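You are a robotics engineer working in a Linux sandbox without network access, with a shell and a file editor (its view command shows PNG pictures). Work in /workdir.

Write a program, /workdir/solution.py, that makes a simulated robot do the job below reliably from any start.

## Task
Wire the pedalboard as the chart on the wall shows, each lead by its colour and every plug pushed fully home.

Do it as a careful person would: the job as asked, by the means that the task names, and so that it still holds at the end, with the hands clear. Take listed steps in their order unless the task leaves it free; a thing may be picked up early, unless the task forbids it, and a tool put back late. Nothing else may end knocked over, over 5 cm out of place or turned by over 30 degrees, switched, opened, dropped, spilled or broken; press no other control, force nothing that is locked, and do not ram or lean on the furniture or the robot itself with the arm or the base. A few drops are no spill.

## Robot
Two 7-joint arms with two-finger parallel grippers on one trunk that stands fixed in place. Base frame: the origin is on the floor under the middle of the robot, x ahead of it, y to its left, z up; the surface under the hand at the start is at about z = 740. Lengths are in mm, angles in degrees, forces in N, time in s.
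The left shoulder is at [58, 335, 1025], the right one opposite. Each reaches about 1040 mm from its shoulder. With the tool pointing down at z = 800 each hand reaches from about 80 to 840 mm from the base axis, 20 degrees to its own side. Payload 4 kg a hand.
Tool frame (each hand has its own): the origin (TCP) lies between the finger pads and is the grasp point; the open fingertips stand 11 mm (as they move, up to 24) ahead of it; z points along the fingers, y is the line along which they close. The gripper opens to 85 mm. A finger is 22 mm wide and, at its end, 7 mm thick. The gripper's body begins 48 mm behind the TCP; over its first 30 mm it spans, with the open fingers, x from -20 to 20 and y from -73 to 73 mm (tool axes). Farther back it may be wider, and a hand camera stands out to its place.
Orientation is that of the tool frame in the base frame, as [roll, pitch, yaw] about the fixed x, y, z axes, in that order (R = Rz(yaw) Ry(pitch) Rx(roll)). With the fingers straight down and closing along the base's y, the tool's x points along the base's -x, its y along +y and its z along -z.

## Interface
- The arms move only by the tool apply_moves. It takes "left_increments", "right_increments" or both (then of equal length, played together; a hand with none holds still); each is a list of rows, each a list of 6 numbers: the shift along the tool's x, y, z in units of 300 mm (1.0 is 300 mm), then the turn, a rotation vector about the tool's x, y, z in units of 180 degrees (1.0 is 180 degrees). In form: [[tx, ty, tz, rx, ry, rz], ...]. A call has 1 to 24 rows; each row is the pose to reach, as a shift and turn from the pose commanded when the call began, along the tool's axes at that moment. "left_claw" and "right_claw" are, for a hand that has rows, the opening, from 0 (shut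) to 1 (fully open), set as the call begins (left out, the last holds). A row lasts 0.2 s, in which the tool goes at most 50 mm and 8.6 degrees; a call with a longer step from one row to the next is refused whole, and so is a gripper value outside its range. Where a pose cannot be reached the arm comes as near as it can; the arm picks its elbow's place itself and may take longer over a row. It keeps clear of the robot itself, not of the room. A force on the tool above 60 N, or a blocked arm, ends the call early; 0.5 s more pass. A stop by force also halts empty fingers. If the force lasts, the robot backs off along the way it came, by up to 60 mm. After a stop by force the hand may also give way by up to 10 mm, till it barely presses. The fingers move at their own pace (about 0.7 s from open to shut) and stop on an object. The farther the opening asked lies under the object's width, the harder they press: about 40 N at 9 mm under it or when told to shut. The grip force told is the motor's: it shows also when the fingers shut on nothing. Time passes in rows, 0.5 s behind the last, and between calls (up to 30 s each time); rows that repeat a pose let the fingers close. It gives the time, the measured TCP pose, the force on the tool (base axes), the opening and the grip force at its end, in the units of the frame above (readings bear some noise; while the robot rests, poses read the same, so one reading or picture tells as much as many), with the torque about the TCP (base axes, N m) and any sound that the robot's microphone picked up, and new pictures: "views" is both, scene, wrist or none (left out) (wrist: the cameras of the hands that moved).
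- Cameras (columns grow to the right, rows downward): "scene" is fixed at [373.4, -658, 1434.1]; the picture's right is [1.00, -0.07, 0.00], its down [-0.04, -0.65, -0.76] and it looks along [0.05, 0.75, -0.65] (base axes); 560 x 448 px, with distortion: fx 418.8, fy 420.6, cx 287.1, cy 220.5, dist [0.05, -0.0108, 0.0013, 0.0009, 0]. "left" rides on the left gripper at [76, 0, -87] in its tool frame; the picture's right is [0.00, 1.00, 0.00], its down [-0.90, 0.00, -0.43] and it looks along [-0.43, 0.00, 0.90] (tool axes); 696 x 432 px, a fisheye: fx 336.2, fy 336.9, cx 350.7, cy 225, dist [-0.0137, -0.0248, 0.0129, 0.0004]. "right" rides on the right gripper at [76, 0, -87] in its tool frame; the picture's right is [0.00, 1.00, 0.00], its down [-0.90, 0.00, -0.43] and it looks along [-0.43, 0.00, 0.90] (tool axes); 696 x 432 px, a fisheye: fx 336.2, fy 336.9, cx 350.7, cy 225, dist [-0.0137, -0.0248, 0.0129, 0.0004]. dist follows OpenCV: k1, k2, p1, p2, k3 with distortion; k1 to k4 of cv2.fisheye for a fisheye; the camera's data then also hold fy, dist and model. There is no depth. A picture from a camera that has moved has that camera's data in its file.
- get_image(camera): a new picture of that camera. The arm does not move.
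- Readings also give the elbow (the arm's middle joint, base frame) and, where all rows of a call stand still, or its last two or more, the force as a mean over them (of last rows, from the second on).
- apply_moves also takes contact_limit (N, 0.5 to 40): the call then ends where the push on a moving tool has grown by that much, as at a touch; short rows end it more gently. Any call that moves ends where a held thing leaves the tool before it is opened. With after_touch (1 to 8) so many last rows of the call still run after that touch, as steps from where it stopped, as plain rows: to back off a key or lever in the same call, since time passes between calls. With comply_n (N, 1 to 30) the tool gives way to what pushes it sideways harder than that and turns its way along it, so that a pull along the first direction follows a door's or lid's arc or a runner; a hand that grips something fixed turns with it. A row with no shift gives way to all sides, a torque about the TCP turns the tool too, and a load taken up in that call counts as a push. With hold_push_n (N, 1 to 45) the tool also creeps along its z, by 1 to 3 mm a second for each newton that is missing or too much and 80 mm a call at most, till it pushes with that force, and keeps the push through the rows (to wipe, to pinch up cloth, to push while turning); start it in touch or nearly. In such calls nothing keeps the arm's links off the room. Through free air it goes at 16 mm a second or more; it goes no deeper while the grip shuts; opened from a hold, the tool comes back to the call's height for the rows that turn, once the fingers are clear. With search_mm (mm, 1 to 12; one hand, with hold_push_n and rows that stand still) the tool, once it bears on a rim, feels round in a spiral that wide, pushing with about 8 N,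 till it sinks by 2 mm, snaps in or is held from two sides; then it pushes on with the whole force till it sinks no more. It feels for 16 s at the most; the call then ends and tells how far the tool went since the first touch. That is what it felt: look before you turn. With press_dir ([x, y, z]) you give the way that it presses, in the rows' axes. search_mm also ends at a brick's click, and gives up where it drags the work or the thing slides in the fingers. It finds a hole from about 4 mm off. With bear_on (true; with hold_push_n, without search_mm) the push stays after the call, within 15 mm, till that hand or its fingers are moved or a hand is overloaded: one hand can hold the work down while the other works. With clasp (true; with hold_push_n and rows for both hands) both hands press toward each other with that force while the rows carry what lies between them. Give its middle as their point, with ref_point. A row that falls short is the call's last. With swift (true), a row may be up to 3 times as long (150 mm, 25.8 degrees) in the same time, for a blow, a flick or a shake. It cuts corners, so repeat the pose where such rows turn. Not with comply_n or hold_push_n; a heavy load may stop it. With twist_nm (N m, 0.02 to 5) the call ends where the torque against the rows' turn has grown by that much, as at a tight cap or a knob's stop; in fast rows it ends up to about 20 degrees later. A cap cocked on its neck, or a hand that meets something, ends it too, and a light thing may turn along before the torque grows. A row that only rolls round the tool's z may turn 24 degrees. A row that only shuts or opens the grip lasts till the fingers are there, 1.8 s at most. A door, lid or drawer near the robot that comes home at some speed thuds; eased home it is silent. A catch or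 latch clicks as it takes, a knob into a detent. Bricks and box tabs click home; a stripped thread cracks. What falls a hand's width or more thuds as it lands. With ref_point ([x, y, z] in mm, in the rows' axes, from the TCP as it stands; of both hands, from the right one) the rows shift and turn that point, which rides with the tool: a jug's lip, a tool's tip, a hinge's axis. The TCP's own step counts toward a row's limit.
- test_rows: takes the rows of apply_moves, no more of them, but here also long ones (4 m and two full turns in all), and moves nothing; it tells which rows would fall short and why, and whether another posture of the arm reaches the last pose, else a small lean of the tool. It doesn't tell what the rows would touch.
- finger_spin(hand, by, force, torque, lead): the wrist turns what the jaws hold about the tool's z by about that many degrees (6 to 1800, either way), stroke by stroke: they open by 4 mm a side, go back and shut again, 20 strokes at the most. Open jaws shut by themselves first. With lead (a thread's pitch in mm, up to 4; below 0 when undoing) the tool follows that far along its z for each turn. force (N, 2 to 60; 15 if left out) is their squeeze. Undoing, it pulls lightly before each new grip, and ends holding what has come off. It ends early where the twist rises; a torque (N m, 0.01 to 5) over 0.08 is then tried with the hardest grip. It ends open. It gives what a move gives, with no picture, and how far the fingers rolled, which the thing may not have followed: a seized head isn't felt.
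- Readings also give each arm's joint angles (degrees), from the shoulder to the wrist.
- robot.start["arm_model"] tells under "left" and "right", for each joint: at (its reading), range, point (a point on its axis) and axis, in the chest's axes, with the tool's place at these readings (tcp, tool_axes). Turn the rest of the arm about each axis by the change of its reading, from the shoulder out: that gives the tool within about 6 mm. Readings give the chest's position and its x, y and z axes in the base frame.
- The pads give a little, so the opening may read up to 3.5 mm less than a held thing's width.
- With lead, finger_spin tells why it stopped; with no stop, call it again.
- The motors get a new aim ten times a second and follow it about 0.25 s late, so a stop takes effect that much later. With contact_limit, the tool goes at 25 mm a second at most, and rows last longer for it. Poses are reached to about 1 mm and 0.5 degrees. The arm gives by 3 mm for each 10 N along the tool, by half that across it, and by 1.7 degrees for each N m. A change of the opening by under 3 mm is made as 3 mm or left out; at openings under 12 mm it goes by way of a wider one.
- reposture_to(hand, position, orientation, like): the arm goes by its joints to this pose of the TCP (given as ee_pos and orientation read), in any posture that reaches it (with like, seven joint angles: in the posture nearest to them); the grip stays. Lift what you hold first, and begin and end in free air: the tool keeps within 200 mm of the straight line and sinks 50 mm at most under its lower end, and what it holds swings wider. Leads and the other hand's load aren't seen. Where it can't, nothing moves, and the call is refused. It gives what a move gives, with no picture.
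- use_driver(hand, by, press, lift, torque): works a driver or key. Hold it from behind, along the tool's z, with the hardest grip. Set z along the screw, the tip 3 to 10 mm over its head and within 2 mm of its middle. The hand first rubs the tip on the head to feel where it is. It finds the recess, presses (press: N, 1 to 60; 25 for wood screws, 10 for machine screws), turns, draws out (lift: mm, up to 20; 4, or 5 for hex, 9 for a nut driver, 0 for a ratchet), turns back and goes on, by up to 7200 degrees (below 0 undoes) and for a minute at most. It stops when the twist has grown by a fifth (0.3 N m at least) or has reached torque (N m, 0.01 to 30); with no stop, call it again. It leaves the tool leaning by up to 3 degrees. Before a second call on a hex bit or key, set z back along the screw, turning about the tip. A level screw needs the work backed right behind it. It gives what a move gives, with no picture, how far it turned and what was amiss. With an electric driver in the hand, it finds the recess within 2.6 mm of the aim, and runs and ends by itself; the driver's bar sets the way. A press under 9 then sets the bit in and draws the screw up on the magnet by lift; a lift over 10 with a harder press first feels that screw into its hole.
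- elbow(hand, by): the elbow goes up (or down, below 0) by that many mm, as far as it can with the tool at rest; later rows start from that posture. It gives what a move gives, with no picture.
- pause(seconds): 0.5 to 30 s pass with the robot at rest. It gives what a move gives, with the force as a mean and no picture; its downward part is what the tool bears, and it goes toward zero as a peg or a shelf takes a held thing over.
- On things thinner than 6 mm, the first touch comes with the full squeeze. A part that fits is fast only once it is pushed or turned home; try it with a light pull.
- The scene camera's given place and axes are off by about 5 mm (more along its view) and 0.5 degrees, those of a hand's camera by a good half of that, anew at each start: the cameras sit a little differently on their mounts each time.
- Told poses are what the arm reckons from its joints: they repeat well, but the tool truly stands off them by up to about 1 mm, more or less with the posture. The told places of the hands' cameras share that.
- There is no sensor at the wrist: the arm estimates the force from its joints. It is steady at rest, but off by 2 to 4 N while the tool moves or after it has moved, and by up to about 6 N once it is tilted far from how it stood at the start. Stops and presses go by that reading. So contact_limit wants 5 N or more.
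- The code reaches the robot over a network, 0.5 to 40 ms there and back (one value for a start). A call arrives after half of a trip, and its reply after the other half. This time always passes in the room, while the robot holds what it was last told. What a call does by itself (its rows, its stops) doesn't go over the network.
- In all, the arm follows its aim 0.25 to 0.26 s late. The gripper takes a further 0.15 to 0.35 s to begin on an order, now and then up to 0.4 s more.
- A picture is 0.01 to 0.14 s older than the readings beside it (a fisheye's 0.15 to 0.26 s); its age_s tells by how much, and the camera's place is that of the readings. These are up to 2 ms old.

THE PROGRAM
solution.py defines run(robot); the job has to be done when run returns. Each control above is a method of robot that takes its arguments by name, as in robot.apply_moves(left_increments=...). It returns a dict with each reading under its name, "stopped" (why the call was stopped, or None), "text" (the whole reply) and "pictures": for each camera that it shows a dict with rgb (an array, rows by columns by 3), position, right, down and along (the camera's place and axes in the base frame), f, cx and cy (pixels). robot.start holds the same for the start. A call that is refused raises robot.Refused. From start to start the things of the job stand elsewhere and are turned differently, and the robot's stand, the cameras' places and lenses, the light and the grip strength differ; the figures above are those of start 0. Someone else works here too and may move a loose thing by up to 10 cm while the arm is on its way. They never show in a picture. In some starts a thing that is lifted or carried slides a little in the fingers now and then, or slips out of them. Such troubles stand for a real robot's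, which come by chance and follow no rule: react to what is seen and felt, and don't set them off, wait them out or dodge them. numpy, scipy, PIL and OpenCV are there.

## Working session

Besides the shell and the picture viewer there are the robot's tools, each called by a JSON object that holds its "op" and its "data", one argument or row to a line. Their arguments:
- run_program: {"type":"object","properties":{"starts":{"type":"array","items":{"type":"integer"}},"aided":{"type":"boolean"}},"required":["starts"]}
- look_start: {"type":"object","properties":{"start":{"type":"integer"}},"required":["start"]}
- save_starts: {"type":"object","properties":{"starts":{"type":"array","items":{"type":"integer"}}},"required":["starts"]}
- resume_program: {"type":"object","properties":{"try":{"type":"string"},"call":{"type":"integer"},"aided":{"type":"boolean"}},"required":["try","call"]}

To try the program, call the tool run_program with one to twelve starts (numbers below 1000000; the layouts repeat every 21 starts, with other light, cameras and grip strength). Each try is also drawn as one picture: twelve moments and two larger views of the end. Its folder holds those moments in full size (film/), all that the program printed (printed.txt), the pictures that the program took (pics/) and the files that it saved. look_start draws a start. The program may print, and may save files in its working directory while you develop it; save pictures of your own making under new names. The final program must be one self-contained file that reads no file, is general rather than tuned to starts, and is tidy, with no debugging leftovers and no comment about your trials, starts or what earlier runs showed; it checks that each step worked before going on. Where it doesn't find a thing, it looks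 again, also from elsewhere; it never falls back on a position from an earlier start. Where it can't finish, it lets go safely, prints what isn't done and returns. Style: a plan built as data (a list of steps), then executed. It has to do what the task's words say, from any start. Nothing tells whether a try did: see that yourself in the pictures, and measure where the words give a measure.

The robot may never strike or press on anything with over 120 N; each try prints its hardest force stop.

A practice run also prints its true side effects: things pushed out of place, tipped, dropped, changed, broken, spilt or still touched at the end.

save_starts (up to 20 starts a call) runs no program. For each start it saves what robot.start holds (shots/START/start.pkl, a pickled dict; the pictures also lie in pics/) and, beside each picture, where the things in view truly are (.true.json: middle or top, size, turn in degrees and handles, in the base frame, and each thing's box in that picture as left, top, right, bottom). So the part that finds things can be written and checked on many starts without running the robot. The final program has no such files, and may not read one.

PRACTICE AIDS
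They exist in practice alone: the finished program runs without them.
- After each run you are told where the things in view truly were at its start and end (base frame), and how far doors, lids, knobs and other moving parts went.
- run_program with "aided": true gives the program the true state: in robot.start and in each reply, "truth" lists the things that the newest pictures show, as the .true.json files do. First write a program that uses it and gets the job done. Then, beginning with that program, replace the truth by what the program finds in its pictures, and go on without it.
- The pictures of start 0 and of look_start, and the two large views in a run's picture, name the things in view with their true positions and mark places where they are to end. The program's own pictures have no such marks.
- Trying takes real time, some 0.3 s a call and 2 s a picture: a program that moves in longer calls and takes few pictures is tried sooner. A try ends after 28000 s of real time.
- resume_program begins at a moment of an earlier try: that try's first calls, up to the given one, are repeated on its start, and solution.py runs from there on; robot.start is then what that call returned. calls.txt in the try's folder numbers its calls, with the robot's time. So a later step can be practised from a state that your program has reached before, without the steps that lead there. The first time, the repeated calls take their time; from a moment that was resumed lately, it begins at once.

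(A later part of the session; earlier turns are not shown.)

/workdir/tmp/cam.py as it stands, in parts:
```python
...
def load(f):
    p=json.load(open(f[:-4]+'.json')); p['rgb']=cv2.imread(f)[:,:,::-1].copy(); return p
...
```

View /workdir/tmp/a.png

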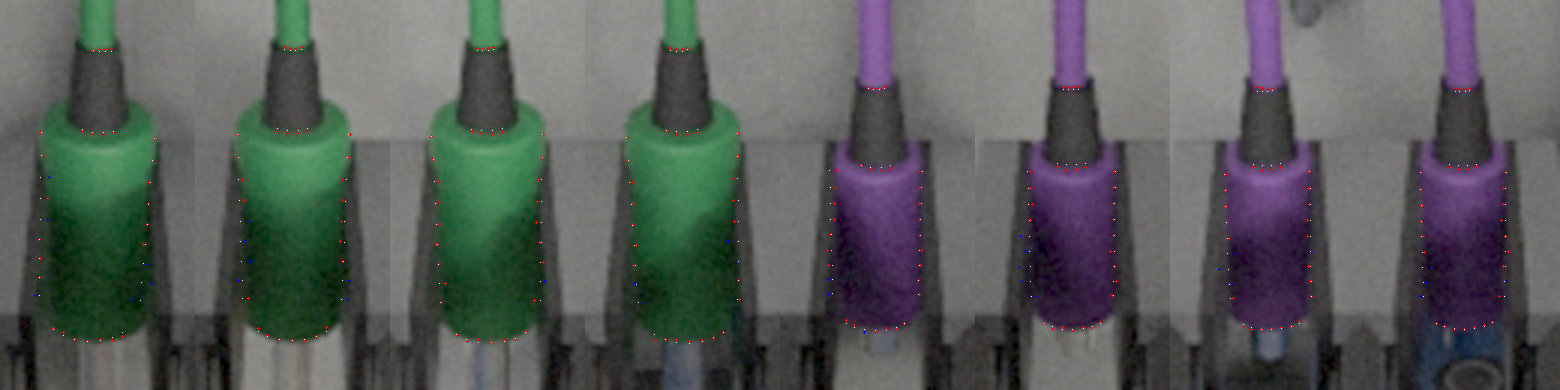

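```bash
cd /workdir && ls -la . src tmp runs && cat src/a_vision.py
```

```text
.:
total 36
drwxr-xr-x  8 agent agent 4096 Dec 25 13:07 .
drwxr-xr-x 22 root  root  4096 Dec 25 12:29 ..
drwxr-xr-x  2 agent agent 4096 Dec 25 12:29 pics
drwxr-xr-x 11 agent agent 4096 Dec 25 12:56 runs
drwxr-xr-x 43 agent agent 4096 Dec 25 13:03 shots
-rw-r--r--  1 agent agent 3868 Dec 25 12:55 solution.py
drwxr-xr-x  2 agent agent 4096 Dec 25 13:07 src
drwxr-xr-x  3 agent agent 4096 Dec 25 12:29 start0
drwxr-xr-x  2 agent agent 4096 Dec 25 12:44 tmp

runs:
total 44
drwxr-xr-x 11 agent agent 4096 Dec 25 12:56 .
drwxr-xr-x  8 agent agent 4096 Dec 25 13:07 ..
drwxr-xr-x  4 agent agent 4096 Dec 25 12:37 003_start0
drwxr-xr-x  4 agent agent 4096 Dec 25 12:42 004_start0
drwxr-xr-x  4 agent agent 4096 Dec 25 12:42 004_start5
drwxr-xr-x  4 agent agent 4096 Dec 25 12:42 004_start8
drwxr-xr-x  4 agent agent 4096 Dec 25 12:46 005_start0
drwxr-xr-x  4 agent agent 4096 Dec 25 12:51 006_start0
drwxr-xr-x  4 agent agent 4096 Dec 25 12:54 007_start0
drwxr-xr-x  4 agent agent 4096 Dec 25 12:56 008_start0
drwxr-xr-x  4 agent agent 4096 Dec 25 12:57 009_start0

src:
total 20
drwxr-xr-x 2 agent agent  4096 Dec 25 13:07 .
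drwxr-xr-x 8 agent agent  4096 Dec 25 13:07 ..
-rw-r--r-- 1 agent agent 11265 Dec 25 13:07 a_vision.py

tmp:
total 9756
drwxr-xr-x 2 agent agent    4096 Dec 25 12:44 .
drwxr-xr-x 8 agent agent    4096 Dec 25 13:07 ..
-rw-r--r-- 1 agent agent  733683 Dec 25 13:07 a.png
-rw-r--r-- 1 agent agent  851933 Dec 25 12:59 b.png
-rw-r--r-- 1 agent agent    3205 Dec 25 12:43 ba.py
-rw-r--r-- 1 agent agent    1827 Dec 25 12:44 base.py
-rw-r--r-- 1 agent agent    1963 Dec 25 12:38 cam.py
-rw-r--r-- 1 agent agent     829 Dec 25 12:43 corr.pkl
-rw-r--r-- 1 agent agent    1103 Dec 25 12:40 lib0.py
-rw-r--r-- 1 agent agent    1328 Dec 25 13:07 m1.py
-rw-r--r-- 1 agent agent     481 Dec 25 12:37 mont.py
-rw-r--r-- 1 agent agent    1085 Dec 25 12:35 sheet.py
-rw-r--r-- 1 agent agent 2755153 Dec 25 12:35 sheet0.png
-rw-r--r-- 1 agent agent 2777872 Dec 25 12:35 sheet1.png
-rw-r--r-- 1 agent agent 2819570 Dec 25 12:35 sheet2.png
"""Wire the pedalboard as the chart on the wall shows.

Both hand cameras are calibrated on the row of jacks, the chart is read, and a plan with one step
for each plug is built and executed. Lengths are in mm, angles in degrees, forces in N.
"""
from dataclasses import dataclass
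from functools import cached_property
from itertools import permutations

import cv2
import numpy as np
from scipy.optimize import least_squares
from scipy.spatial.transform import Rotation

UP = np.array([0.0, 0.0, 1.0])
TABLE_Z = 740.0
FINGERTIP = 24.0        # nearly shut fingertips ahead of the TCP


@dataclass(frozen=True)
class PlugType:
    radius: float
    body: float         # length of the coloured body
    pin: float
    grip: float         # where it is held, behind the front of the body
    boot: float = 10.0


@dataclass(frozen=True)
class Jack:
    name: str
    offset: float       # to the left of the board's middle
    takes: PlugType


PATCH = PlugType(radius=7.0, body=32.0, pin=30.0, grip=18.0)
POWER = PlugType(radius=6.0, body=25.0, pin=10.0, grip=15.5)
JACKS = (
    Jack("BOOST IN", 206, PATCH), Jack("BOOST OUT", 142, PATCH),
    Jack("FUZZ IN", 91, PATCH), Jack("FUZZ DC", 58, POWER), Jack("FUZZ OUT", 25, PATCH),
    Jack("POWER 9V", -26, POWER), Jack("POWER 12V", -58, POWER), Jack("POWER 18V", -90, POWER),
    Jack("ECHO IN", -141, PATCH), Jack("ECHO DC", -174, POWER), Jack("ECHO OUT", -207, PATCH),
)
RED_PEDAL, BLUE_PEDAL = 58.0, -174.0    # their middles along the board
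JACK_HEIGHT, PEDAL_HEIGHT = 43.5, 63.0  # over the table

# Hue, half the width of its band, and the saturation of a full pixel.
LEAD_COLOURS = {"yellow": (54, 16, 0.6), "orange": (23, 12, 0.55),
                "green": (135, 30, 0.42), "purple": (271, 28, 0.38)}
COLOURS = {**LEAD_COLOURS, "red": (2, 14, 0.5), "blue": (217, 24, 0.45)}


# ---------------------------------------------------------------- geometry

def unit(v):
    return v / np.linalg.norm(v, axis=-1, keepdims=True)


def heading(yaw, pitch=0.0):
    """Unit vector with this yaw, rising by pitch."""
    yaw, pitch = np.radians(yaw), np.radians(pitch)
    return np.stack([np.cos(yaw) * np.cos(pitch), np.sin(yaw) * np.cos(pitch),
                     np.sin(pitch) + 0 * yaw], axis=-1)


def yaw_of(v):
    return np.degrees(np.arctan2(v[..., 1], v[..., 0]))


def wrap(angle, period=360.0):
    return (angle + period / 2) % period - period / 2


def tool_axes(yaw, tilt=0.0):
    """Fingers down, camera facing along yaw; tilt swings the fingertips forward."""
    return Rotation.from_euler("yz", [-tilt, yaw], degrees=True).as_matrix() @ np.diag([-1.0, 1.0, -1.0])


def lookup(image, uv):
    """Interpolate an image at an array of (column, row) points."""
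    flat = uv.reshape(-1, uv.shape[-2], 2).astype(np.float32)
    values = cv2.remap(image, flat[..., 0], flat[..., 1], cv2.INTER_LINEAR)
    return values.reshape(uv.shape[:-1])


def peak_offset(before, at, after):
    """Where a parabola through three samples has its top, from the middle one."""
    return 0.5 * (before - after) / np.minimum(before - 2 * at + after, -1e-6)


@dataclass(frozen=True)
class Board:
    """The middle of the row of jacks and the way that plugs go in."""
    middle: np.ndarray
    yaw: float

    @property
    def inward(self):
        return heading(self.yaw)

    @property
    def left(self):
        return heading(self.yaw + 90)

    @property
    def table(self):
        return self.middle[2] - JACK_HEIGHT

    def at(self, front, left, height=JACK_HEIGHT):
        """The point so far in front of the jacks, left of the middle and over the table."""
        return self.middle - front * self.inward + left * self.left + (height - JACK_HEIGHT) * UP

    def front_of(self, point):
        return (self.middle - point) @ self.inward

    def left_of(self, point):
        return (point - self.middle) @ self.left


@dataclass(frozen=True)
class Plug:
    """A plug's pose: the middle of its body and the way its pin points."""
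    colour: str
    kind: PlugType
    middle: np.ndarray
    axis: np.ndarray

    @property
    def yaw(self):
        return float(yaw_of(self.axis))

    @property
    def pitch(self):
        return float(np.degrees(np.arcsin(self.axis[2])))

    @property
    def grip(self):
        return self.along(self.kind.body / 2 - self.kind.grip)

    @property
    def tip(self):
        return self.along(self.kind.body / 2 + self.kind.pin)

    @property
    def tail(self):
        return self.along(-self.kind.body / 2 - self.kind.boot)

    def along(self, distance):
        return self.middle + np.multiply.outer(distance, self.axis)

    def posed(self, middle, axis):
        return Plug(self.colour, self.kind, middle, axis)

    def nudged(self, change):
        """Changed by (ahead, left, up, yaw, pitch)."""
        shift = change[0] * heading(self.yaw) + change[1] * heading(self.yaw + 90) + change[2] * UP
        return self.posed(self.middle + shift, heading(self.yaw + change[3], self.pitch + change[4]))


# ---------------------------------------------------------------- pictures

class View:
    """A picture of a hand's fisheye camera, with the error of its mount taken out."""

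    def __init__(self, picture, mount=np.zeros(6)):
        self.picture = picture
        axes = Rotation.from_matrix(np.array([picture[k] for k in ("right", "down", "along")]).T)
        self.position = np.asarray(picture["position"], float) + axes.apply(mount[:3])
        self.axes = (axes * Rotation.from_rotvec(mount[3:], degrees=True)).as_matrix()
        self.focal = np.array([picture["f"], picture.get("fy", picture["f"])])
        self.centre = np.array([picture["cx"], picture["cy"]])
        self.lens = np.r_[np.asarray(picture.get("dist", np.zeros(4)))[3::-1], 1.0]

    def project(self, points):
        local = (points - self.position) @ self.axes
        radial = np.hypot(local[..., 0], local[..., 1]) + 1e-9
        angle = np.arctan2(radial, local[..., 2])
        scale = angle * np.polyval(self.lens, angle ** 2) / radial
        return self.centre + self.focal * local[..., :2] * scale[..., None]

    def plane(self, image, origin, right, down, columns, rows):
        """The image as it lies on a plane, sampled at these distances from the origin."""
        points = origin + columns[None, :, None] * right + rows[:, None, None] * down
        return lookup(image, self.project(points))

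    @cached_property
    def balanced(self):
        rgb = self.picture["rgb"].astype(np.float32)
        level = rgb.mean(axis=2)
        neutral = (level > 40) & (level < 235) & (np.ptp(rgb, axis=2) < 0.3 * level)
        return rgb / np.median(rgb[neutral] / level[neutral, None], axis=0) if neutral.any() else rgb

    @cached_property
    def grey(self):
        return self.balanced.mean(axis=2)

    @cached_property
    def chroma(self):
        """Complex image: its angle is the hue."""
        red, green, blue = np.moveaxis(cv2.GaussianBlur(self.balanced, (0, 0), 0.6), 2, 0)
        return red - (green + blue) / 2 + 0.866j * (green - blue)

    @cached_property
    def saturation(self):
        return (np.abs(self.chroma) / (self.balanced.max(axis=2) + 15)).astype(np.float32)

    def share(self, colour):
        """From 0 to 1, how much of each pixel has this colour, in light or shade."""
        hue, width, full = COLOURS[colour]
        off = np.abs(wrap(np.angle(self.chroma, deg=True) - hue))
        strength = np.clip((self.saturation / full - 0.25) / 0.65, 0, 1)
        return (strength * np.clip(3 * (1 - off / width), 0, 1)).astype(np.float32)

    def tint(self, colour):
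        """The colour's strength, in proportion to the part of a pixel that it covers."""
        turned = self.chroma * np.exp(-1j * np.radians(COLOURS[colour][0]))
        return np.maximum(turned.real - 1.5 * np.abs(turned.imag), 0).astype(np.float32)


def plug_outline(plug, eye):
    """Points on the edge of a plug's colour as seen from eye, and the way out of the colour."""
    kind, axis = plug.kind, plug.axis
    sight = eye - plug.middle
    across = sight - (sight @ axis) * axis
    near, side = unit(across), unit(np.cross(axis, across))
    half = kind.body / 2
    graze = np.degrees(np.arccos(kind.radius / np.linalg.norm(across)))
    points, outward = [], []

    def add(distance, radius, angles, way=None):
        radial = np.outer(np.cos(np.radians(angles)), near) + np.outer(np.sin(np.radians(angles)), side)
        points.append(plug.along(distance) + radius * radial)
        outward.append(radial if way is None else np.tile(way * axis, (len(angles), 1)))

    for distance in np.linspace(2.5 - half, half - 2.5, 9):
        add(distance, kind.radius, [graze, -graze])
    for end in (1, -1):
        face_shows = end * (sight @ axis) > half + 0.2 * np.linalg.norm(across)
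        if not face_shows:
            add(end * (half - 0.2), kind.radius - 0.3, [-45, -30, -15, 0, 15, 30, 45], end)
        elif end < 0:
            add(-half, 3.7, [-30, -10, 10, 30], end)
    add(-half - kind.boot, 2.0, [-30, -10, 10, 30], 1)
    return np.vstack(points), np.vstack(outward)


def find_edges(view, tint, plug, reach):
    """For each outline point: the colour's edge near it, the edge's normal, and whether it is clear."""
    points, outward = plug_outline(plug, view.position)
    pixels = view.project(points)
    normals = unit(view.project(points + 0.1 * outward) - pixels)
    steps = np.arange(-reach - 1.5, reach + 1.6, 0.5)
    lines = pixels[:, None] + steps[:, None] * normals[:, None]
    sideways = (normals[:, ::-1] * [1, -1])[:, None]
    profile = sum(lookup(tint, lines + k * sideways) for k in (-1, 0, 1)) / 3
    fall = cv2.GaussianBlur(profile[:, :-2] - profile[:, 2:], (7, 1), 1.2)
    rows, best = np.arange(len(fall)), fall[:, 1:-1].argmax(axis=1) + 1
    offset = peak_offset(fall[rows, best - 1], fall[rows, best], fall[rows, best + 1])
    clear = (np.abs(offset) <= 0.5) & (fall[rows, best] > max(2.0, 0.12 * np.median(fall.max(axis=1))))
    return pixels + (steps[best + 1] + 0.5 * offset)[:, None] * normals, normals, clear


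def fit_plug(views, guess, spread, reaches=(6, 3, 2)):
    """Fit a plug's outline to the views; spread tells how far (ahead, left, up, yaw, pitch) may be off.

    Gives the plug and the part of its outline that the last view confirms.
    """
    tints = [view.tint(guess.colour) for view in views]
    change = np.zeros(5)
    for reach in reaches:
        start = guess.nudged(change)
        edges = [find_edges(view, tint, start, reach) for view, tint in zip(views, tints)]

        def misses(trial, view, edge):
            points = plug_outline(guess.nudged(trial), view.position)[0]
            if len(points) != len(edge[0]):
                return np.full(len(edge[0]), 9.0)
            return np.where(edge[2], ((view.project(points) - edge[0]) * edge[1]).sum(axis=1), 9.0)

        change = least_squares(
            lambda trial: np.concatenate([misses(trial, *pair) for pair in zip(views, edges)]
                                         + [0.6 * trial / spread]),
            change, loss="soft_l1", f_scale=0.5, diff_step=None, max_nfev=25).x
    return guess.nudged(change), float(np.mean(np.abs(misses(change, views[-1], edges[-1])) < 1.2))
```

```bash
cd /workdir && cat tmp/lib0.py && echo ------- && cat tmp/base.py && echo ------- && cat tmp/ba.py && echo ------ && cat tmp/cam.py && echo ----- && cat solution.py
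```

```text
import numpy as np, cv2, pickle, time
from scipy.spatial.transform import Rotation as Rot
from scipy.optimize import least_squares
np.set_printoptions(suppress=True,precision=2,linewidth=160)
exec(open('/workdir/tmp/cam.py').read())
def find_board(views):
    res=2.;best=None
    for yaw in range(-20,21,2):
        c,s=np.cos(np.radians(yaw)),np.sin(np.radians(yaw)); f=np.array([c,s,0]); l=np.array([-s,c,0])
        red=blue=0
        for v in views:
            im=v.rect([0,0,803],l,f,(-700,700),(300,950),res).astype(np.float32)+8
            r,g,b=im[...,0],im[...,1],im[...,2]
            red=red+((r>2*g)&(r>2*b)&(g<1.5*b)); blue=blue+((b>1.6*r)&(b>1.2*g))
        def score(m):
            m=m.astype(np.float32); i=cv2.boxFilter(m,-1,(48,57),normalize=False); o=cv2.boxFilter(m,-1,(60,69),normalize=False)
            return np.maximum(i-(o-i)*.5,0)/(48*57)
        S=np.sqrt(score(red)[:,116:]*score(blue)[:,:-116])
        j,i=np.unravel_index(S.argmax(),S.shape)
        if best is None or S[j,i]>best[0]:
            best=(S[j,i],(300+j*res-57)*f+(-700+i*res+174)*l,yaw)
    return best
-------
import numpy as np, cv2, pickle, time
from scipy.spatial.transform import Rotation as Rot
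DOWN=np.diag([-1.,1.,-1.])
def ori(yaw=0,tilt=0):
    return Rot.from_euler('z',yaw,degrees=True).as_matrix()@Rot.from_euler('y',-tilt,degrees=True).as_matrix()@DOWN
class Bot:
    def __init__(s,robot):
        s.r=robot; s.last=robot.start; s.log=[]; s.verbose=True; s.f=open('log.txt','w')
        s.cmd={h:s.pose(h) for h in ('left','right')}
    def pose(s,h):
        return np.array(s.last[h+'_ee_pos'],float),Rot.from_euler('xyz',s.last[h+'_orientation'],degrees=True).as_matrix()
    def call(s,name,**k):
        s.last=getattr(s.r,name)(**k); return s.last
    def go(s,h,p=None,R=None,claw=None,views='none',step=40,hold=0,**kw):
        p0,R0=s.cmd[h]
        p=p0 if p is None else np.array(p,float); R=R0 if R is None else R
        d=R0.T@(p-p0); w=Rot.from_matrix(R0.T@R).as_rotvec(degrees=True)
        n=int(max(1,np.ceil(np.linalg.norm(d)/step),np.ceil(np.linalg.norm(w)/8)))
        rows=[list(d*min(i,n)/n/300)+list(w*min(i,n)/n/180) for i in range(1,n+1+hold)]
        k={h+'_increments':rows,'views':views}; k.update(kw)
        if claw is not None: k[h+'_claw']=claw
        o=s.call('apply_moves',**k)
        s.cmd[h]=(p,R) if not o['stopped'] else s.pose(h)
        q,Q=s.pose(h)
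        if s.verbose: print(h[0],o['time'],'cmd',np.round(p,1),'got',q,o[h+'_orientation'],'F',o[h+'_ft_force'],'T',o[h+'_wrist_torque'],'w',o[h+'_grip_width'],o[h+'_grasp_force'],o['stopped'],{k:v for k,v in o.items() if 'sound' in k or 'hear' in k},file=s.f,flush=True)
        return o
    def pic(s,c):
        o=s.r.get_image(camera=c); p=o['pictures'][c]
        s.log.append(dict(cam=c,pic=p,read={k:v for k,v in s.last.items() if k!='pictures'}))
        return p
    def save(s): pickle.dump(s.log,open('log.pkl','wb'))
-------
exec(open('/workdir/tmp/lib0.py').read())
JY=np.array([206,142,91,58,25,-26,-58,-90,-141,-174,-207.]); KIND='hhhdhpppHdh'.lower()
RES=.25
def templ(kind):
    a=np.arange(-24,25)*RES; r=np.hypot(*np.meshgrid(a,a))
    if kind=='h': t=np.clip((r-3.0)/1.2,0,1); m=r<5.6
    else: t=np.exp(-((r-3.9)/.6)**2); m=r<(5.0 if kind=='d' else 6)
    return t.astype(np.float32),m.astype(np.float32)
TP={k:templ(k) for k in 'hdp'}
def ncc(im,k):
    t,m=TP[k]; n=m.sum(); t=(t-(t*m).sum()/n)*m; t/=np.linalg.norm(t)
    f=lambda a,b:cv2.matchTemplate(a,b,cv2.TM_CCORR)
    im=im-im.mean()
    return f(im,t)/np.sqrt(np.maximum(f(im*im,m)-f(im,m)**2/n,0)+n*1.0)
def axes(yaw):
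    c,s=np.cos(np.radians(yaw)),np.sin(np.radians(yaw)); return np.array([c,s,0]),np.array([-s,c,0])
UP=np.array([0,0,1.])
def jacks(v,B,span=14):
    f,l=axes(B[3]); maps=[];n=int(span/RES)
    for y,k in zip(JY,KIND):
        o=B[:3]+y*l; e=span+6
        im=v.rect(o,l,UP,(-e,e+.01),(-e,e+.01),RES).astype(np.float32).mean(2)
        d=(o-v.p)/np.linalg.norm(o-v.p)
        maps.append(ncc(im,k)*(d@f>.3))
    S=sum(np.maximum(cv2.dilate(m,np.ones((9,9))),0)**4 for m in maps); S=cv2.GaussianBlur(S,(0,0),3)
    j0,i0=np.unravel_index(S.argmax(),S.shape); out=[]
    for idx,m in enumerate(maps):
        w=10; a,b=max(j0-w,1),max(i0-w,1); sub=m[a:min(j0+w+1,2*n),b:min(i0+w+1,2*n)]
        j,i=np.unravel_index(sub.argmax(),sub.shape); j+=a;i+=b
        if m[j,i]<.6: continue
        pk=lambda a,b,c:.5*(a-c)/min(a-2*b+c,-1e-6)
        dj,di=pk(*m[j-1:j+2,i]),pk(*m[j,i-1:i+2])
        if max(abs(dj),abs(di))>1: continue
        X=B[:3]+(JY[idx]+(i+di-n)*RES)*l+(j+dj-n)*RES*UP
        out.append((idx,v.proj(X),m[j,i]))
    return out
def fit(pics,obs,B0,intr=False,fixz=None,dj=None):
    def cams(x):
        cs=[Cam(p,x[:6]) for p in pics]
        if intr:
            for c in cs: c.fx*=1+x[10]/100;c.fy*=1+x[10]/100;c.cx+=x[11];c.cy+=x[12]
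        return cs
    def res(x):
        f,l=axes(x[9]); r=[]
        for c,ob in zip(cams(x),obs):
            for i,uv,s in ob: r.append(c.proj(x[6:9]+JY[i]*l)-uv)
        return np.concatenate(r)
    x0=np.r_[np.zeros(6),B0,np.zeros(3 if intr else 0)]
    s=least_squares(lambda x:np.r_[res(x),x[:3]/30,x[3:6]/5],x0,loss='soft_l1',f_scale=.7)
    return s.x,res(s.x).reshape(-1,2),cams(s.x)
if __name__=='__main__':
  for st,o in ((0,[543,14]),(5,[543,18]),(8,[639,70])):
    L=pickle.load(open(f'runs/004_start{st}/log.pkl','rb'))
    for h in ('left','right'):
        pics=[l['pic'] for l in L if l['cam']==h][:11]
        B=np.array(o+[780,0.]); obs=[jacks(Cam(p),B) for p in pics]
        x,r,cs=fit(pics,obs,B)
        obs=[jacks(c,x[6:10],4) for c in cs]
        print(st,h,[len(o) for o in obs])
        for intr in (False,True):
            x,r,cs=fit(pics,obs,B,intr); print('  ',x,'rms',r.std(0),np.median(abs(r),0))
        x,r,cs=fit(pics,obs,B)
        k=0;pv=[];pj=[[] for _ in JY]
        for ob in obs:
            pv.append(np.median(r[k:k+len(ob)],0) if ob else [0,0])
            for (i,_,_),e in zip(ob,r[k:]): pj[i].append(e)
            k+=len(ob)
        print('  view',np.array(pv).T); print('  jack',np.array([np.median(e,0) if e else [0,0] for e in pj]).T)
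------
import numpy as np, cv2, pickle, json
from scipy.spatial.transform import Rotation as Rot
class Cam:
    def __init__(s,p,corr=None):
        s.rgb=p['rgb']; s.p=np.array(p['position'],float)
        R=np.array([p['right'],p['down'],p['along']],float).T
        u,_,vt=np.linalg.svd(R); s.R=u@vt
        s.fx,s.fy,s.cx,s.cy=p['f'],p['fy'],p['cx'],p['cy']; s.k=np.array(p['dist']); s.model=p['model']
        if corr is not None:
            s.p=s.p+s.R@corr[:3]; s.R=s.R@Rot.from_rotvec(corr[3:6],degrees=True).as_matrix()
    def proj(s,X):
        c=(np.asarray(X,float)-s.p)@s.R
        if s.model=='fisheye':
            r=np.hypot(c[...,0],c[...,1])+1e-9; t=np.arctan2(r,c[...,2]); t2=t*t; k=s.k
            d=t*(1+t2*(k[0]+t2*(k[1]+t2*(k[2]+t2*k[3]))))/r
            return np.stack([s.cx+s.fx*d*c[...,0],s.cy+s.fy*d*c[...,1]],-1)
        x,y=c[...,0]/c[...,2],c[...,1]/c[...,2]; r2=x*x+y*y; k=s.k
        d=1+r2*(k[0]+r2*(k[1]+r2*k[4]))
        return np.stack([s.cx+s.fx*(x*d+2*k[2]*x*y+k[3]*(r2+2*x*x)),s.cy+s.fy*(y*d+k[2]*(r2+2*y*y)+2*k[3]*x*y)],-1)
    def ray(s,uv):
        uv=np.asarray(uv,float); x=(uv[...,0]-s.cx)/s.fx; y=(uv[...,1]-s.cy)/s.fy
        d=np.hypot(x,y)+1e-12; t=d.copy(); k=s.k
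        for _ in range(10):
            t2=t*t; t=d/(1+t2*(k[0]+t2*(k[1]+t2*(k[2]+t2*k[3]))))
        return np.stack([np.sin(t)*x/d,np.sin(t)*y/d,np.cos(t)],-1)@s.R.T
    def rect(s,o,a,b,ra,rb,res):
        A,B=np.meshgrid(np.arange(*ra,res),np.arange(*rb,res))
        uv=s.proj(np.array(o)+A[...,None]*np.array(a)+B[...,None]*np.array(b)).astype(np.float32)
        return cv2.remap(s.rgb,uv[...,0],uv[...,1],cv2.INTER_CUBIC)
def tri(cs,uvs):
    A=0;b=0
    for c,uv in zip(cs,uvs):
        d=c.ray(uv); M=np.eye(3)-np.outer(d,d); A=A+M; b=b+M@c.p
    return np.linalg.solve(A,b)
def load(f):
    p=json.load(open(f[:-4]+'.json')); p['rgb']=cv2.imread(f)[:,:,::-1].copy(); return p
def show(f,im): cv2.imwrite(f,im[:,:,::-1] if im.ndim==3 else im)
-----
import numpy as np, cv2, pickle, time
from scipy.spatial.transform import Rotation as Rot
from scipy.optimize import least_squares
np.set_printoptions(suppress=True,precision=2,linewidth=160)
exec(open('/workdir/tmp/cam.py').read())
def find_board(views):
    res=2.;best=None
    for yaw in range(-20,21,2):
        c,s=np.cos(np.radians(yaw)),np.sin(np.radians(yaw)); f=np.array([c,s,0]); l=np.array([-s,c,0])
        red=blue=0
        for v in views:
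            im=v.rect([0,0,803],l,f,(-700,700),(300,950),res).astype(np.float32)+8
            r,g,b=im[...,0],im[...,1],im[...,2]
            red=red+((r>2*g)&(r>2*b)&(g<1.5*b)); blue=blue+((b>1.6*r)&(b>1.2*g))
        def score(m):
            m=m.astype(np.float32); i=cv2.boxFilter(m,-1,(48,57),normalize=False); o=cv2.boxFilter(m,-1,(60,69),normalize=False)
            return np.maximum(i-(o-i)*.5,0)/(48*57)
        S=np.sqrt(score(red)[:,116:]*score(blue)[:,:-116])
        j,i=np.unravel_index(S.argmax(),S.shape)
        if best is None or S[j,i]>best[0]:
            best=(S[j,i],(300+j*res-57)*f+(-700+i*res+174)*l,yaw)
    return best
import numpy as np, cv2, pickle, time
from scipy.spatial.transform import Rotation as Rot
DOWN=np.diag([-1.,1.,-1.])
def ori(yaw=0,tilt=0):
    return Rot.from_euler('z',yaw,degrees=True).as_matrix()@Rot.from_euler('y',-tilt,degrees=True).as_matrix()@DOWN
class Bot:
    def __init__(s,robot):
        s.r=robot; s.last=robot.start; s.log=[]; s.verbose=True; s.f=open('log.txt','w')
        s.cmd={h:s.pose(h) for h in ('left','right')}
    def pose(s,h):
        return np.array(s.last[h+'_ee_pos'],float),Rot.from_euler('xyz',s.last[h+'_orientation'],degrees=True).as_matrix()
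    def call(s,name,**k):
        s.last=getattr(s.r,name)(**k); return s.last
    def go(s,h,p=None,R=None,claw=None,views='none',step=40,hold=0,**kw):
        p0,R0=s.cmd[h]
        p=p0 if p is None else np.array(p,float); R=R0 if R is None else R
        d=R0.T@(p-p0); w=Rot.from_matrix(R0.T@R).as_rotvec(degrees=True)
        n=int(max(1,np.ceil(np.linalg.norm(d)/step),np.ceil(np.linalg.norm(w)/8)))
        rows=[list(d*min(i,n)/n/300)+list(w*min(i,n)/n/180) for i in range(1,n+1+hold)]
        k={h+'_increments':rows,'views':views}; k.update(kw)
        if claw is not None: k[h+'_claw']=claw
        o=s.call('apply_moves',**k)
        s.cmd[h]=(p,R) if not o['stopped'] else s.pose(h)
        q,Q=s.pose(h)
        if s.verbose: print(h[0],o['time'],'cmd',np.round(p,1),'got',q,o[h+'_orientation'],'F',o[h+'_ft_force'],'T',o[h+'_wrist_torque'],'w',o[h+'_grip_width'],o[h+'_grasp_force'],o['stopped'],{k:v for k,v in o.items() if 'sound' in k or 'hear' in k},file=s.f,flush=True)
        return o
    def pic(s,c):
        o=s.r.get_image(camera=c); p=o['pictures'][c]
        s.log.append(dict(cam=c,pic=p,read={k:v for k,v in s.last.items() if k!='pictures'}))
        return p
    def save(s): pickle.dump(s.log,open('log.pkl','wb'))
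def run(robot):
    b=Bot(robot); t0=time.time(); h='right'; b.verbose=False
    def P(*a):
        o=b.last; print(*a,np.array(o[h+'_ee_pos'])-x0,o[h+'_orientation'],o[h+'_ft_force'],o[h+'_wrist_torque'],o[h+'_grip_width'],o.get('heard') or '',o['stopped'] or '',file=b.f,flush=True)
    go=lambda p,R=None,**k:b.go(h,p,R,**k)
    green=b.pose(h)[0][1]>-140
    x0=np.array([496,-126.4,801]) if green else np.array([516,-159.4,802]); pin=28 if green else 9
    e=np.array([1.,0,0])
    go(x0-4*e,ori(),hold=1); F0=np.array(b.last[h+'_ft_force']); P('start')
    for s in ([6,12,16,20,23,26,28,30,32,34,36,38,41,44] if green else [3,6,9,11,13,15,17,19,21,23,25,27]):
        F=max(0,F0[0]-b.last[h+'_ft_force'][0])
        go(x0+s*e+[0,0,.05*F],ori(0,-.06*F),step=2,hold=1); P('push',s)
    p=b.pose(h)[0]; b.pic(h)
    for s in (0,-2,-4,-6,-8,-10,-12,-14):
        go(p+s*e,ori(),hold=1); P('pull',s)
    b.save(); print(time.time()-t0)
```

View /workdir/tmp/sheet0.png

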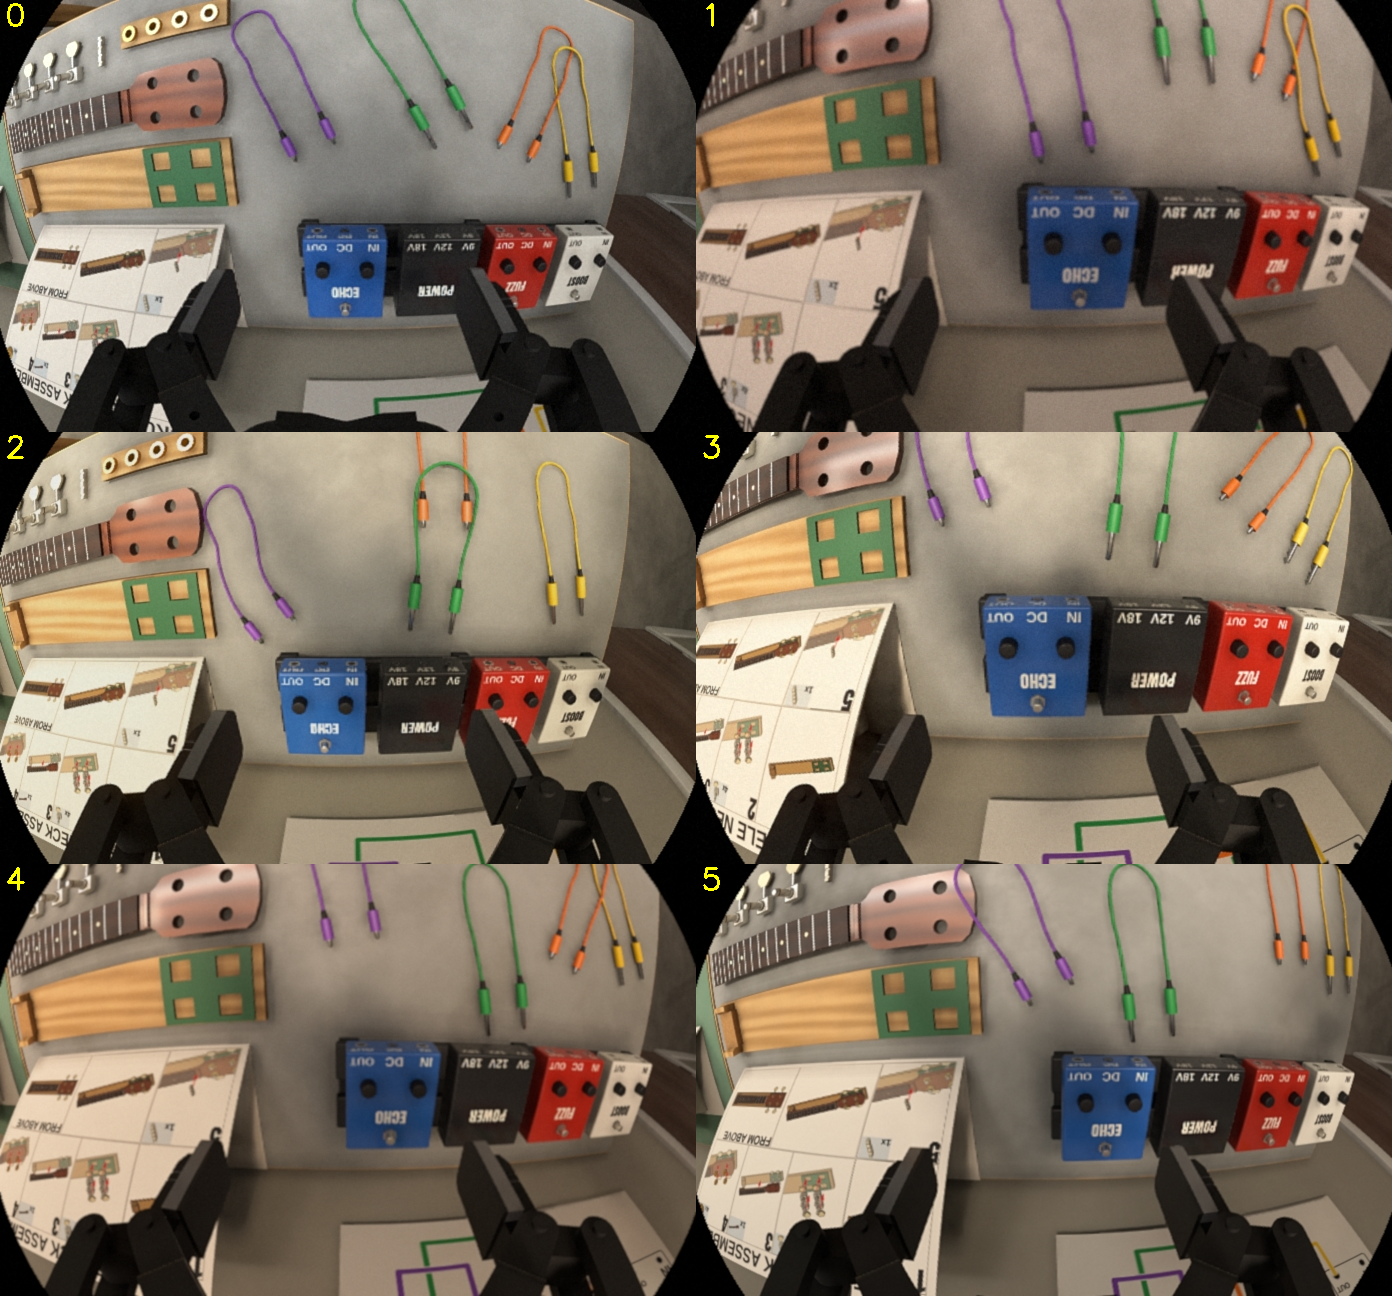

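```bash
cd /workdir && cat tmp/sheet.py tmp/m1.py tmp/mont.py; ls runs/005_start0 runs/005_start0/pics | head -60; python -c "
import json
d=json.load(open('shots/0/pics/000_scene.true.json'));print(json.dumps(d)[:1800])"; ls shots/0 shots/0/pics
```

```text
import pickle, numpy as np, cv2, json
def L(i): return pickle.load(open(f'shots/{i}/start.pkl','rb'))
for n,rng in enumerate([range(0,6),range(6,12),range(12,18)]):
    ims=[L(i)['pictures']['right']['rgb'] for i in rng]
    ims=[cv2.putText(np.ascontiguousarray(im),str(i),(5,25),0,1,(255,255,0),2) for im,i in zip(ims,rng)]
    cv2.imwrite(f'tmp/sheet{n}.png',np.vstack([np.hstack(ims[:2]),np.hstack(ims[2:4]),np.hstack(ims[4:])])[:,:,::-1])
names=set()
for i in range(21):
    s=L(i)
    T={}
    for c in ['scene','left','right']:
        for t in json.load(open(f'shots/{i}/pics/000_{c}.true.json'))['things']:
            T[(t['name'],tuple(t['centre']))]=t; names.add(t['name'])
    print(i,s['left_ee_pos'],s['left_orientation'],s['right_ee_pos'],s['right_orientation'],s['chest position'],s['pictures']['right']['f'],s['pictures']['right']['rgb'].shape, s['pictures']['left']['model'])
    print('    ',' | '.join(f"{k[0][0]} {int(k[1][0])},{int(k[1][1])},{int(k[1][2])} y{int(t['yaw'])} t{t['tilt']}" for k,t in T.items() if 'plug' in k[0] or 'holder' in k[0]))
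print(names)
exec(open('/workdir/src/a_vision.py').read())
import pickle,sys,time; sys.path.insert(0,'tmp'); from cam import show
np.set_printoptions(suppress=True,precision=2,linewidth=160)
L=pickle.load(open('runs/005_start0/log.pkl','rb')); m=pickle.load(open('tmp/corr.pkl','rb'))[0,'right'][:6]
ims=[]
for k in (1,2,3,4,10,11,12,13):
    l=L[k]; v=View(l['pic'],m); p=np.array(l['read']['right_ee_pos']); R=Rotation.from_euler('xyz',l['read']['right_orientation'],degrees=True).as_matrix()
    col,kind=('green',PATCH) if k<9 else ('purple',POWER)
    g=Plug(col,kind,p+R@[0 if k<9 else -2.5,0,24-kind.radius],-R[:,0])
    for sp in ([3,1,.1,1,.1],[3,1,5,1,.1],[3,1,5,1,10]):
        t=time.time(); f,q=fit_plug([v],g,np.array(sp)); a=R.T@f.axis
        print(k,sp,R.T@(f.middle-p),'yaw %.1f pitch %.1f'%(np.degrees(a[1]),-np.degrees(a[2])),'q %.2f'%q,'%.2fs'%(time.time()-t))
    im=cv2.resize(v.picture['rgb'][205:335,315:380],None,fx=3,fy=3,interpolation=cv2.INTER_CUBIC); im=(255*(im/255.)**.6).astype(np.uint8)
    e=find_edges(v,v.tint(col),f,2)
    for u,ok in zip(e[0],e[2]): cv2.circle(im,tuple(((u-[315,205]+.5)*3).astype(int)),1,(255,0,0) if ok else (0,0,255),-1)
    for u in v.project(plug_outline(f,v.position)[0]): im[tuple(((u-[315,205]+.5)*3).astype(int))[::-1]]=255
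    ims.append(im)
show('tmp/a.png',np.hstack(ims))
import sys,cv2,numpy as np
# mont.py out ncols scale files...
out,nc,sc=sys.argv[1],int(sys.argv[2]),float(sys.argv[3])
ims=[]
for f in sys.argv[4:]:
    im=cv2.imread(f); im=cv2.resize(im,(int(696*sc),int(432*sc)),interpolation=cv2.INTER_CUBIC if sc>1 else cv2.INTER_AREA)
    cv2.putText(im,f.split('/')[-1][:-4],(5,18),0,.6,(0,255,255),2); ims.append(im)
while len(ims)%nc: ims.append(ims[0]*0)
cv2.imwrite(out,np.vstack([np.hstack(ims[i:i+nc]) for i in range(0,len(ims),nc)]))
runs/005_start0:
calls.txt
film
film.png
log.pkl
log.txt
pics
printed.txt
solution.py

runs/005_start0/pics:
000_left.json
000_left.png
000_right.json
000_right.png
000_scene.json
000_scene.png
009_right.json
009_right.png
013_right.json
013_right.png
015_right.json
015_right.png
017_right.json
017_right.png
019_right.json
019_right.png
038_right.json
038_right.png
042_right.json
042_right.png
044_right.json
044_right.png
046_right.json
046_right.png
050_right.json
050_right.png
053_right.json
053_right.png
056_right.json
056_right.png
058_right.json
058_right.png
060_right.json
060_right.png
074_right.json
074_right.png
078_right.json
078_right.png
080_right.json
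080_right.png
082_right.json
082_right.png
{"time_s": 0.0, "things": [{"name": "yellow patch lead", "centre": [359.0, 150.0, 744.0], "corners": [[294.0, 150.0, 747.0], [302.0, 117.0, 744.0], [442.0, 151.0, 747.0], [424.0, 199.0, 747.0]], "top_z": 747.0, "box": [231, 208, 291, 235]}, {"name": "yellow patch plug", "centre": [455.0, 211.0, 747.0], "size": [14.0, 14.0, 70.0], "yaw": -69.0, "tilt": 90, "foot_top_z": [739.0, 755.0], "box": [282, 203, 298, 211]}, {"name": "yellow patch plug", "centre": [473.0, 162.0, 747.0], "size": [14.0, 14.0, 70.0], "yaw": -71.0, "tilt": 90, "foot_top_z": [739.0, 755.0], "box": [290, 213, 315, 222]}, {"name": "green patch lead", "centre": [310.0, -102.0, 743.0], "corners": [[251.0, -118.0, 742.0], [266.0, -147.0, 742.0], [390.0, -83.0, 747.0], [362.0, -39.0, 747.0]], "top_z": 747.0, "box": [206, 279, 275, 325]}, {"name": "green patch plug", "centre": [390.0, -22.0, 747.0], "size": [14.0, 14.0, 70.0], "yaw": -58.0, "tilt": 90, "foot_top_z": [740.0, 754.0], "box": [261, 264, 287, 280]}, {"name": "green patch plug", "centre": [418.0, -66.0, 747.0], "size": [14.0, 14.0, 70.0], "yaw": -58.0, "tilt": 90, "foot_top_z": [740.0, 754.0], "box": [274, 279, 302, 295]}, {"name": "orange power lead", "centre": [336.0, 104.0, 744.0], "corners": [[270.0, 103.0, 742.0], [405.0, 52.0, 746.0], [420.0, 99.0, 747.0], [281.0, 143.0, 742.0]], "top_z": 747.0, "box": [221, 225, 283, 249]}, {"name": "orange power plug", "centre": [438.0, 92.0, 746.0], "size": [12.0, 12.0, 44.0], "yaw": -110.0, "tilt": 88, "foot_top_z": [740.0, 753.0], "box": [283, 233, 301, 240]}, {"name": "orange power plug", "centre": [423.0, 45.0, 746.0], "size": [12.0, 12.0, 44.0], "yaw": -113.0, "tilt": 90, "foot_top_z": [740.0, 752.0], "box": [277, 247, 296, 254]}, {"name": "purple power lead",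 "centre": [342.0, -245.0, 743.0], "corner
shots/0:
pics
start.pkl

shots/0/pics:
000_left.json
000_left.png
000_left.true.json
000_right.json
000_right.png
000_right.true.json
000_scene.json
000_scene.png
000_scene.true.json
```

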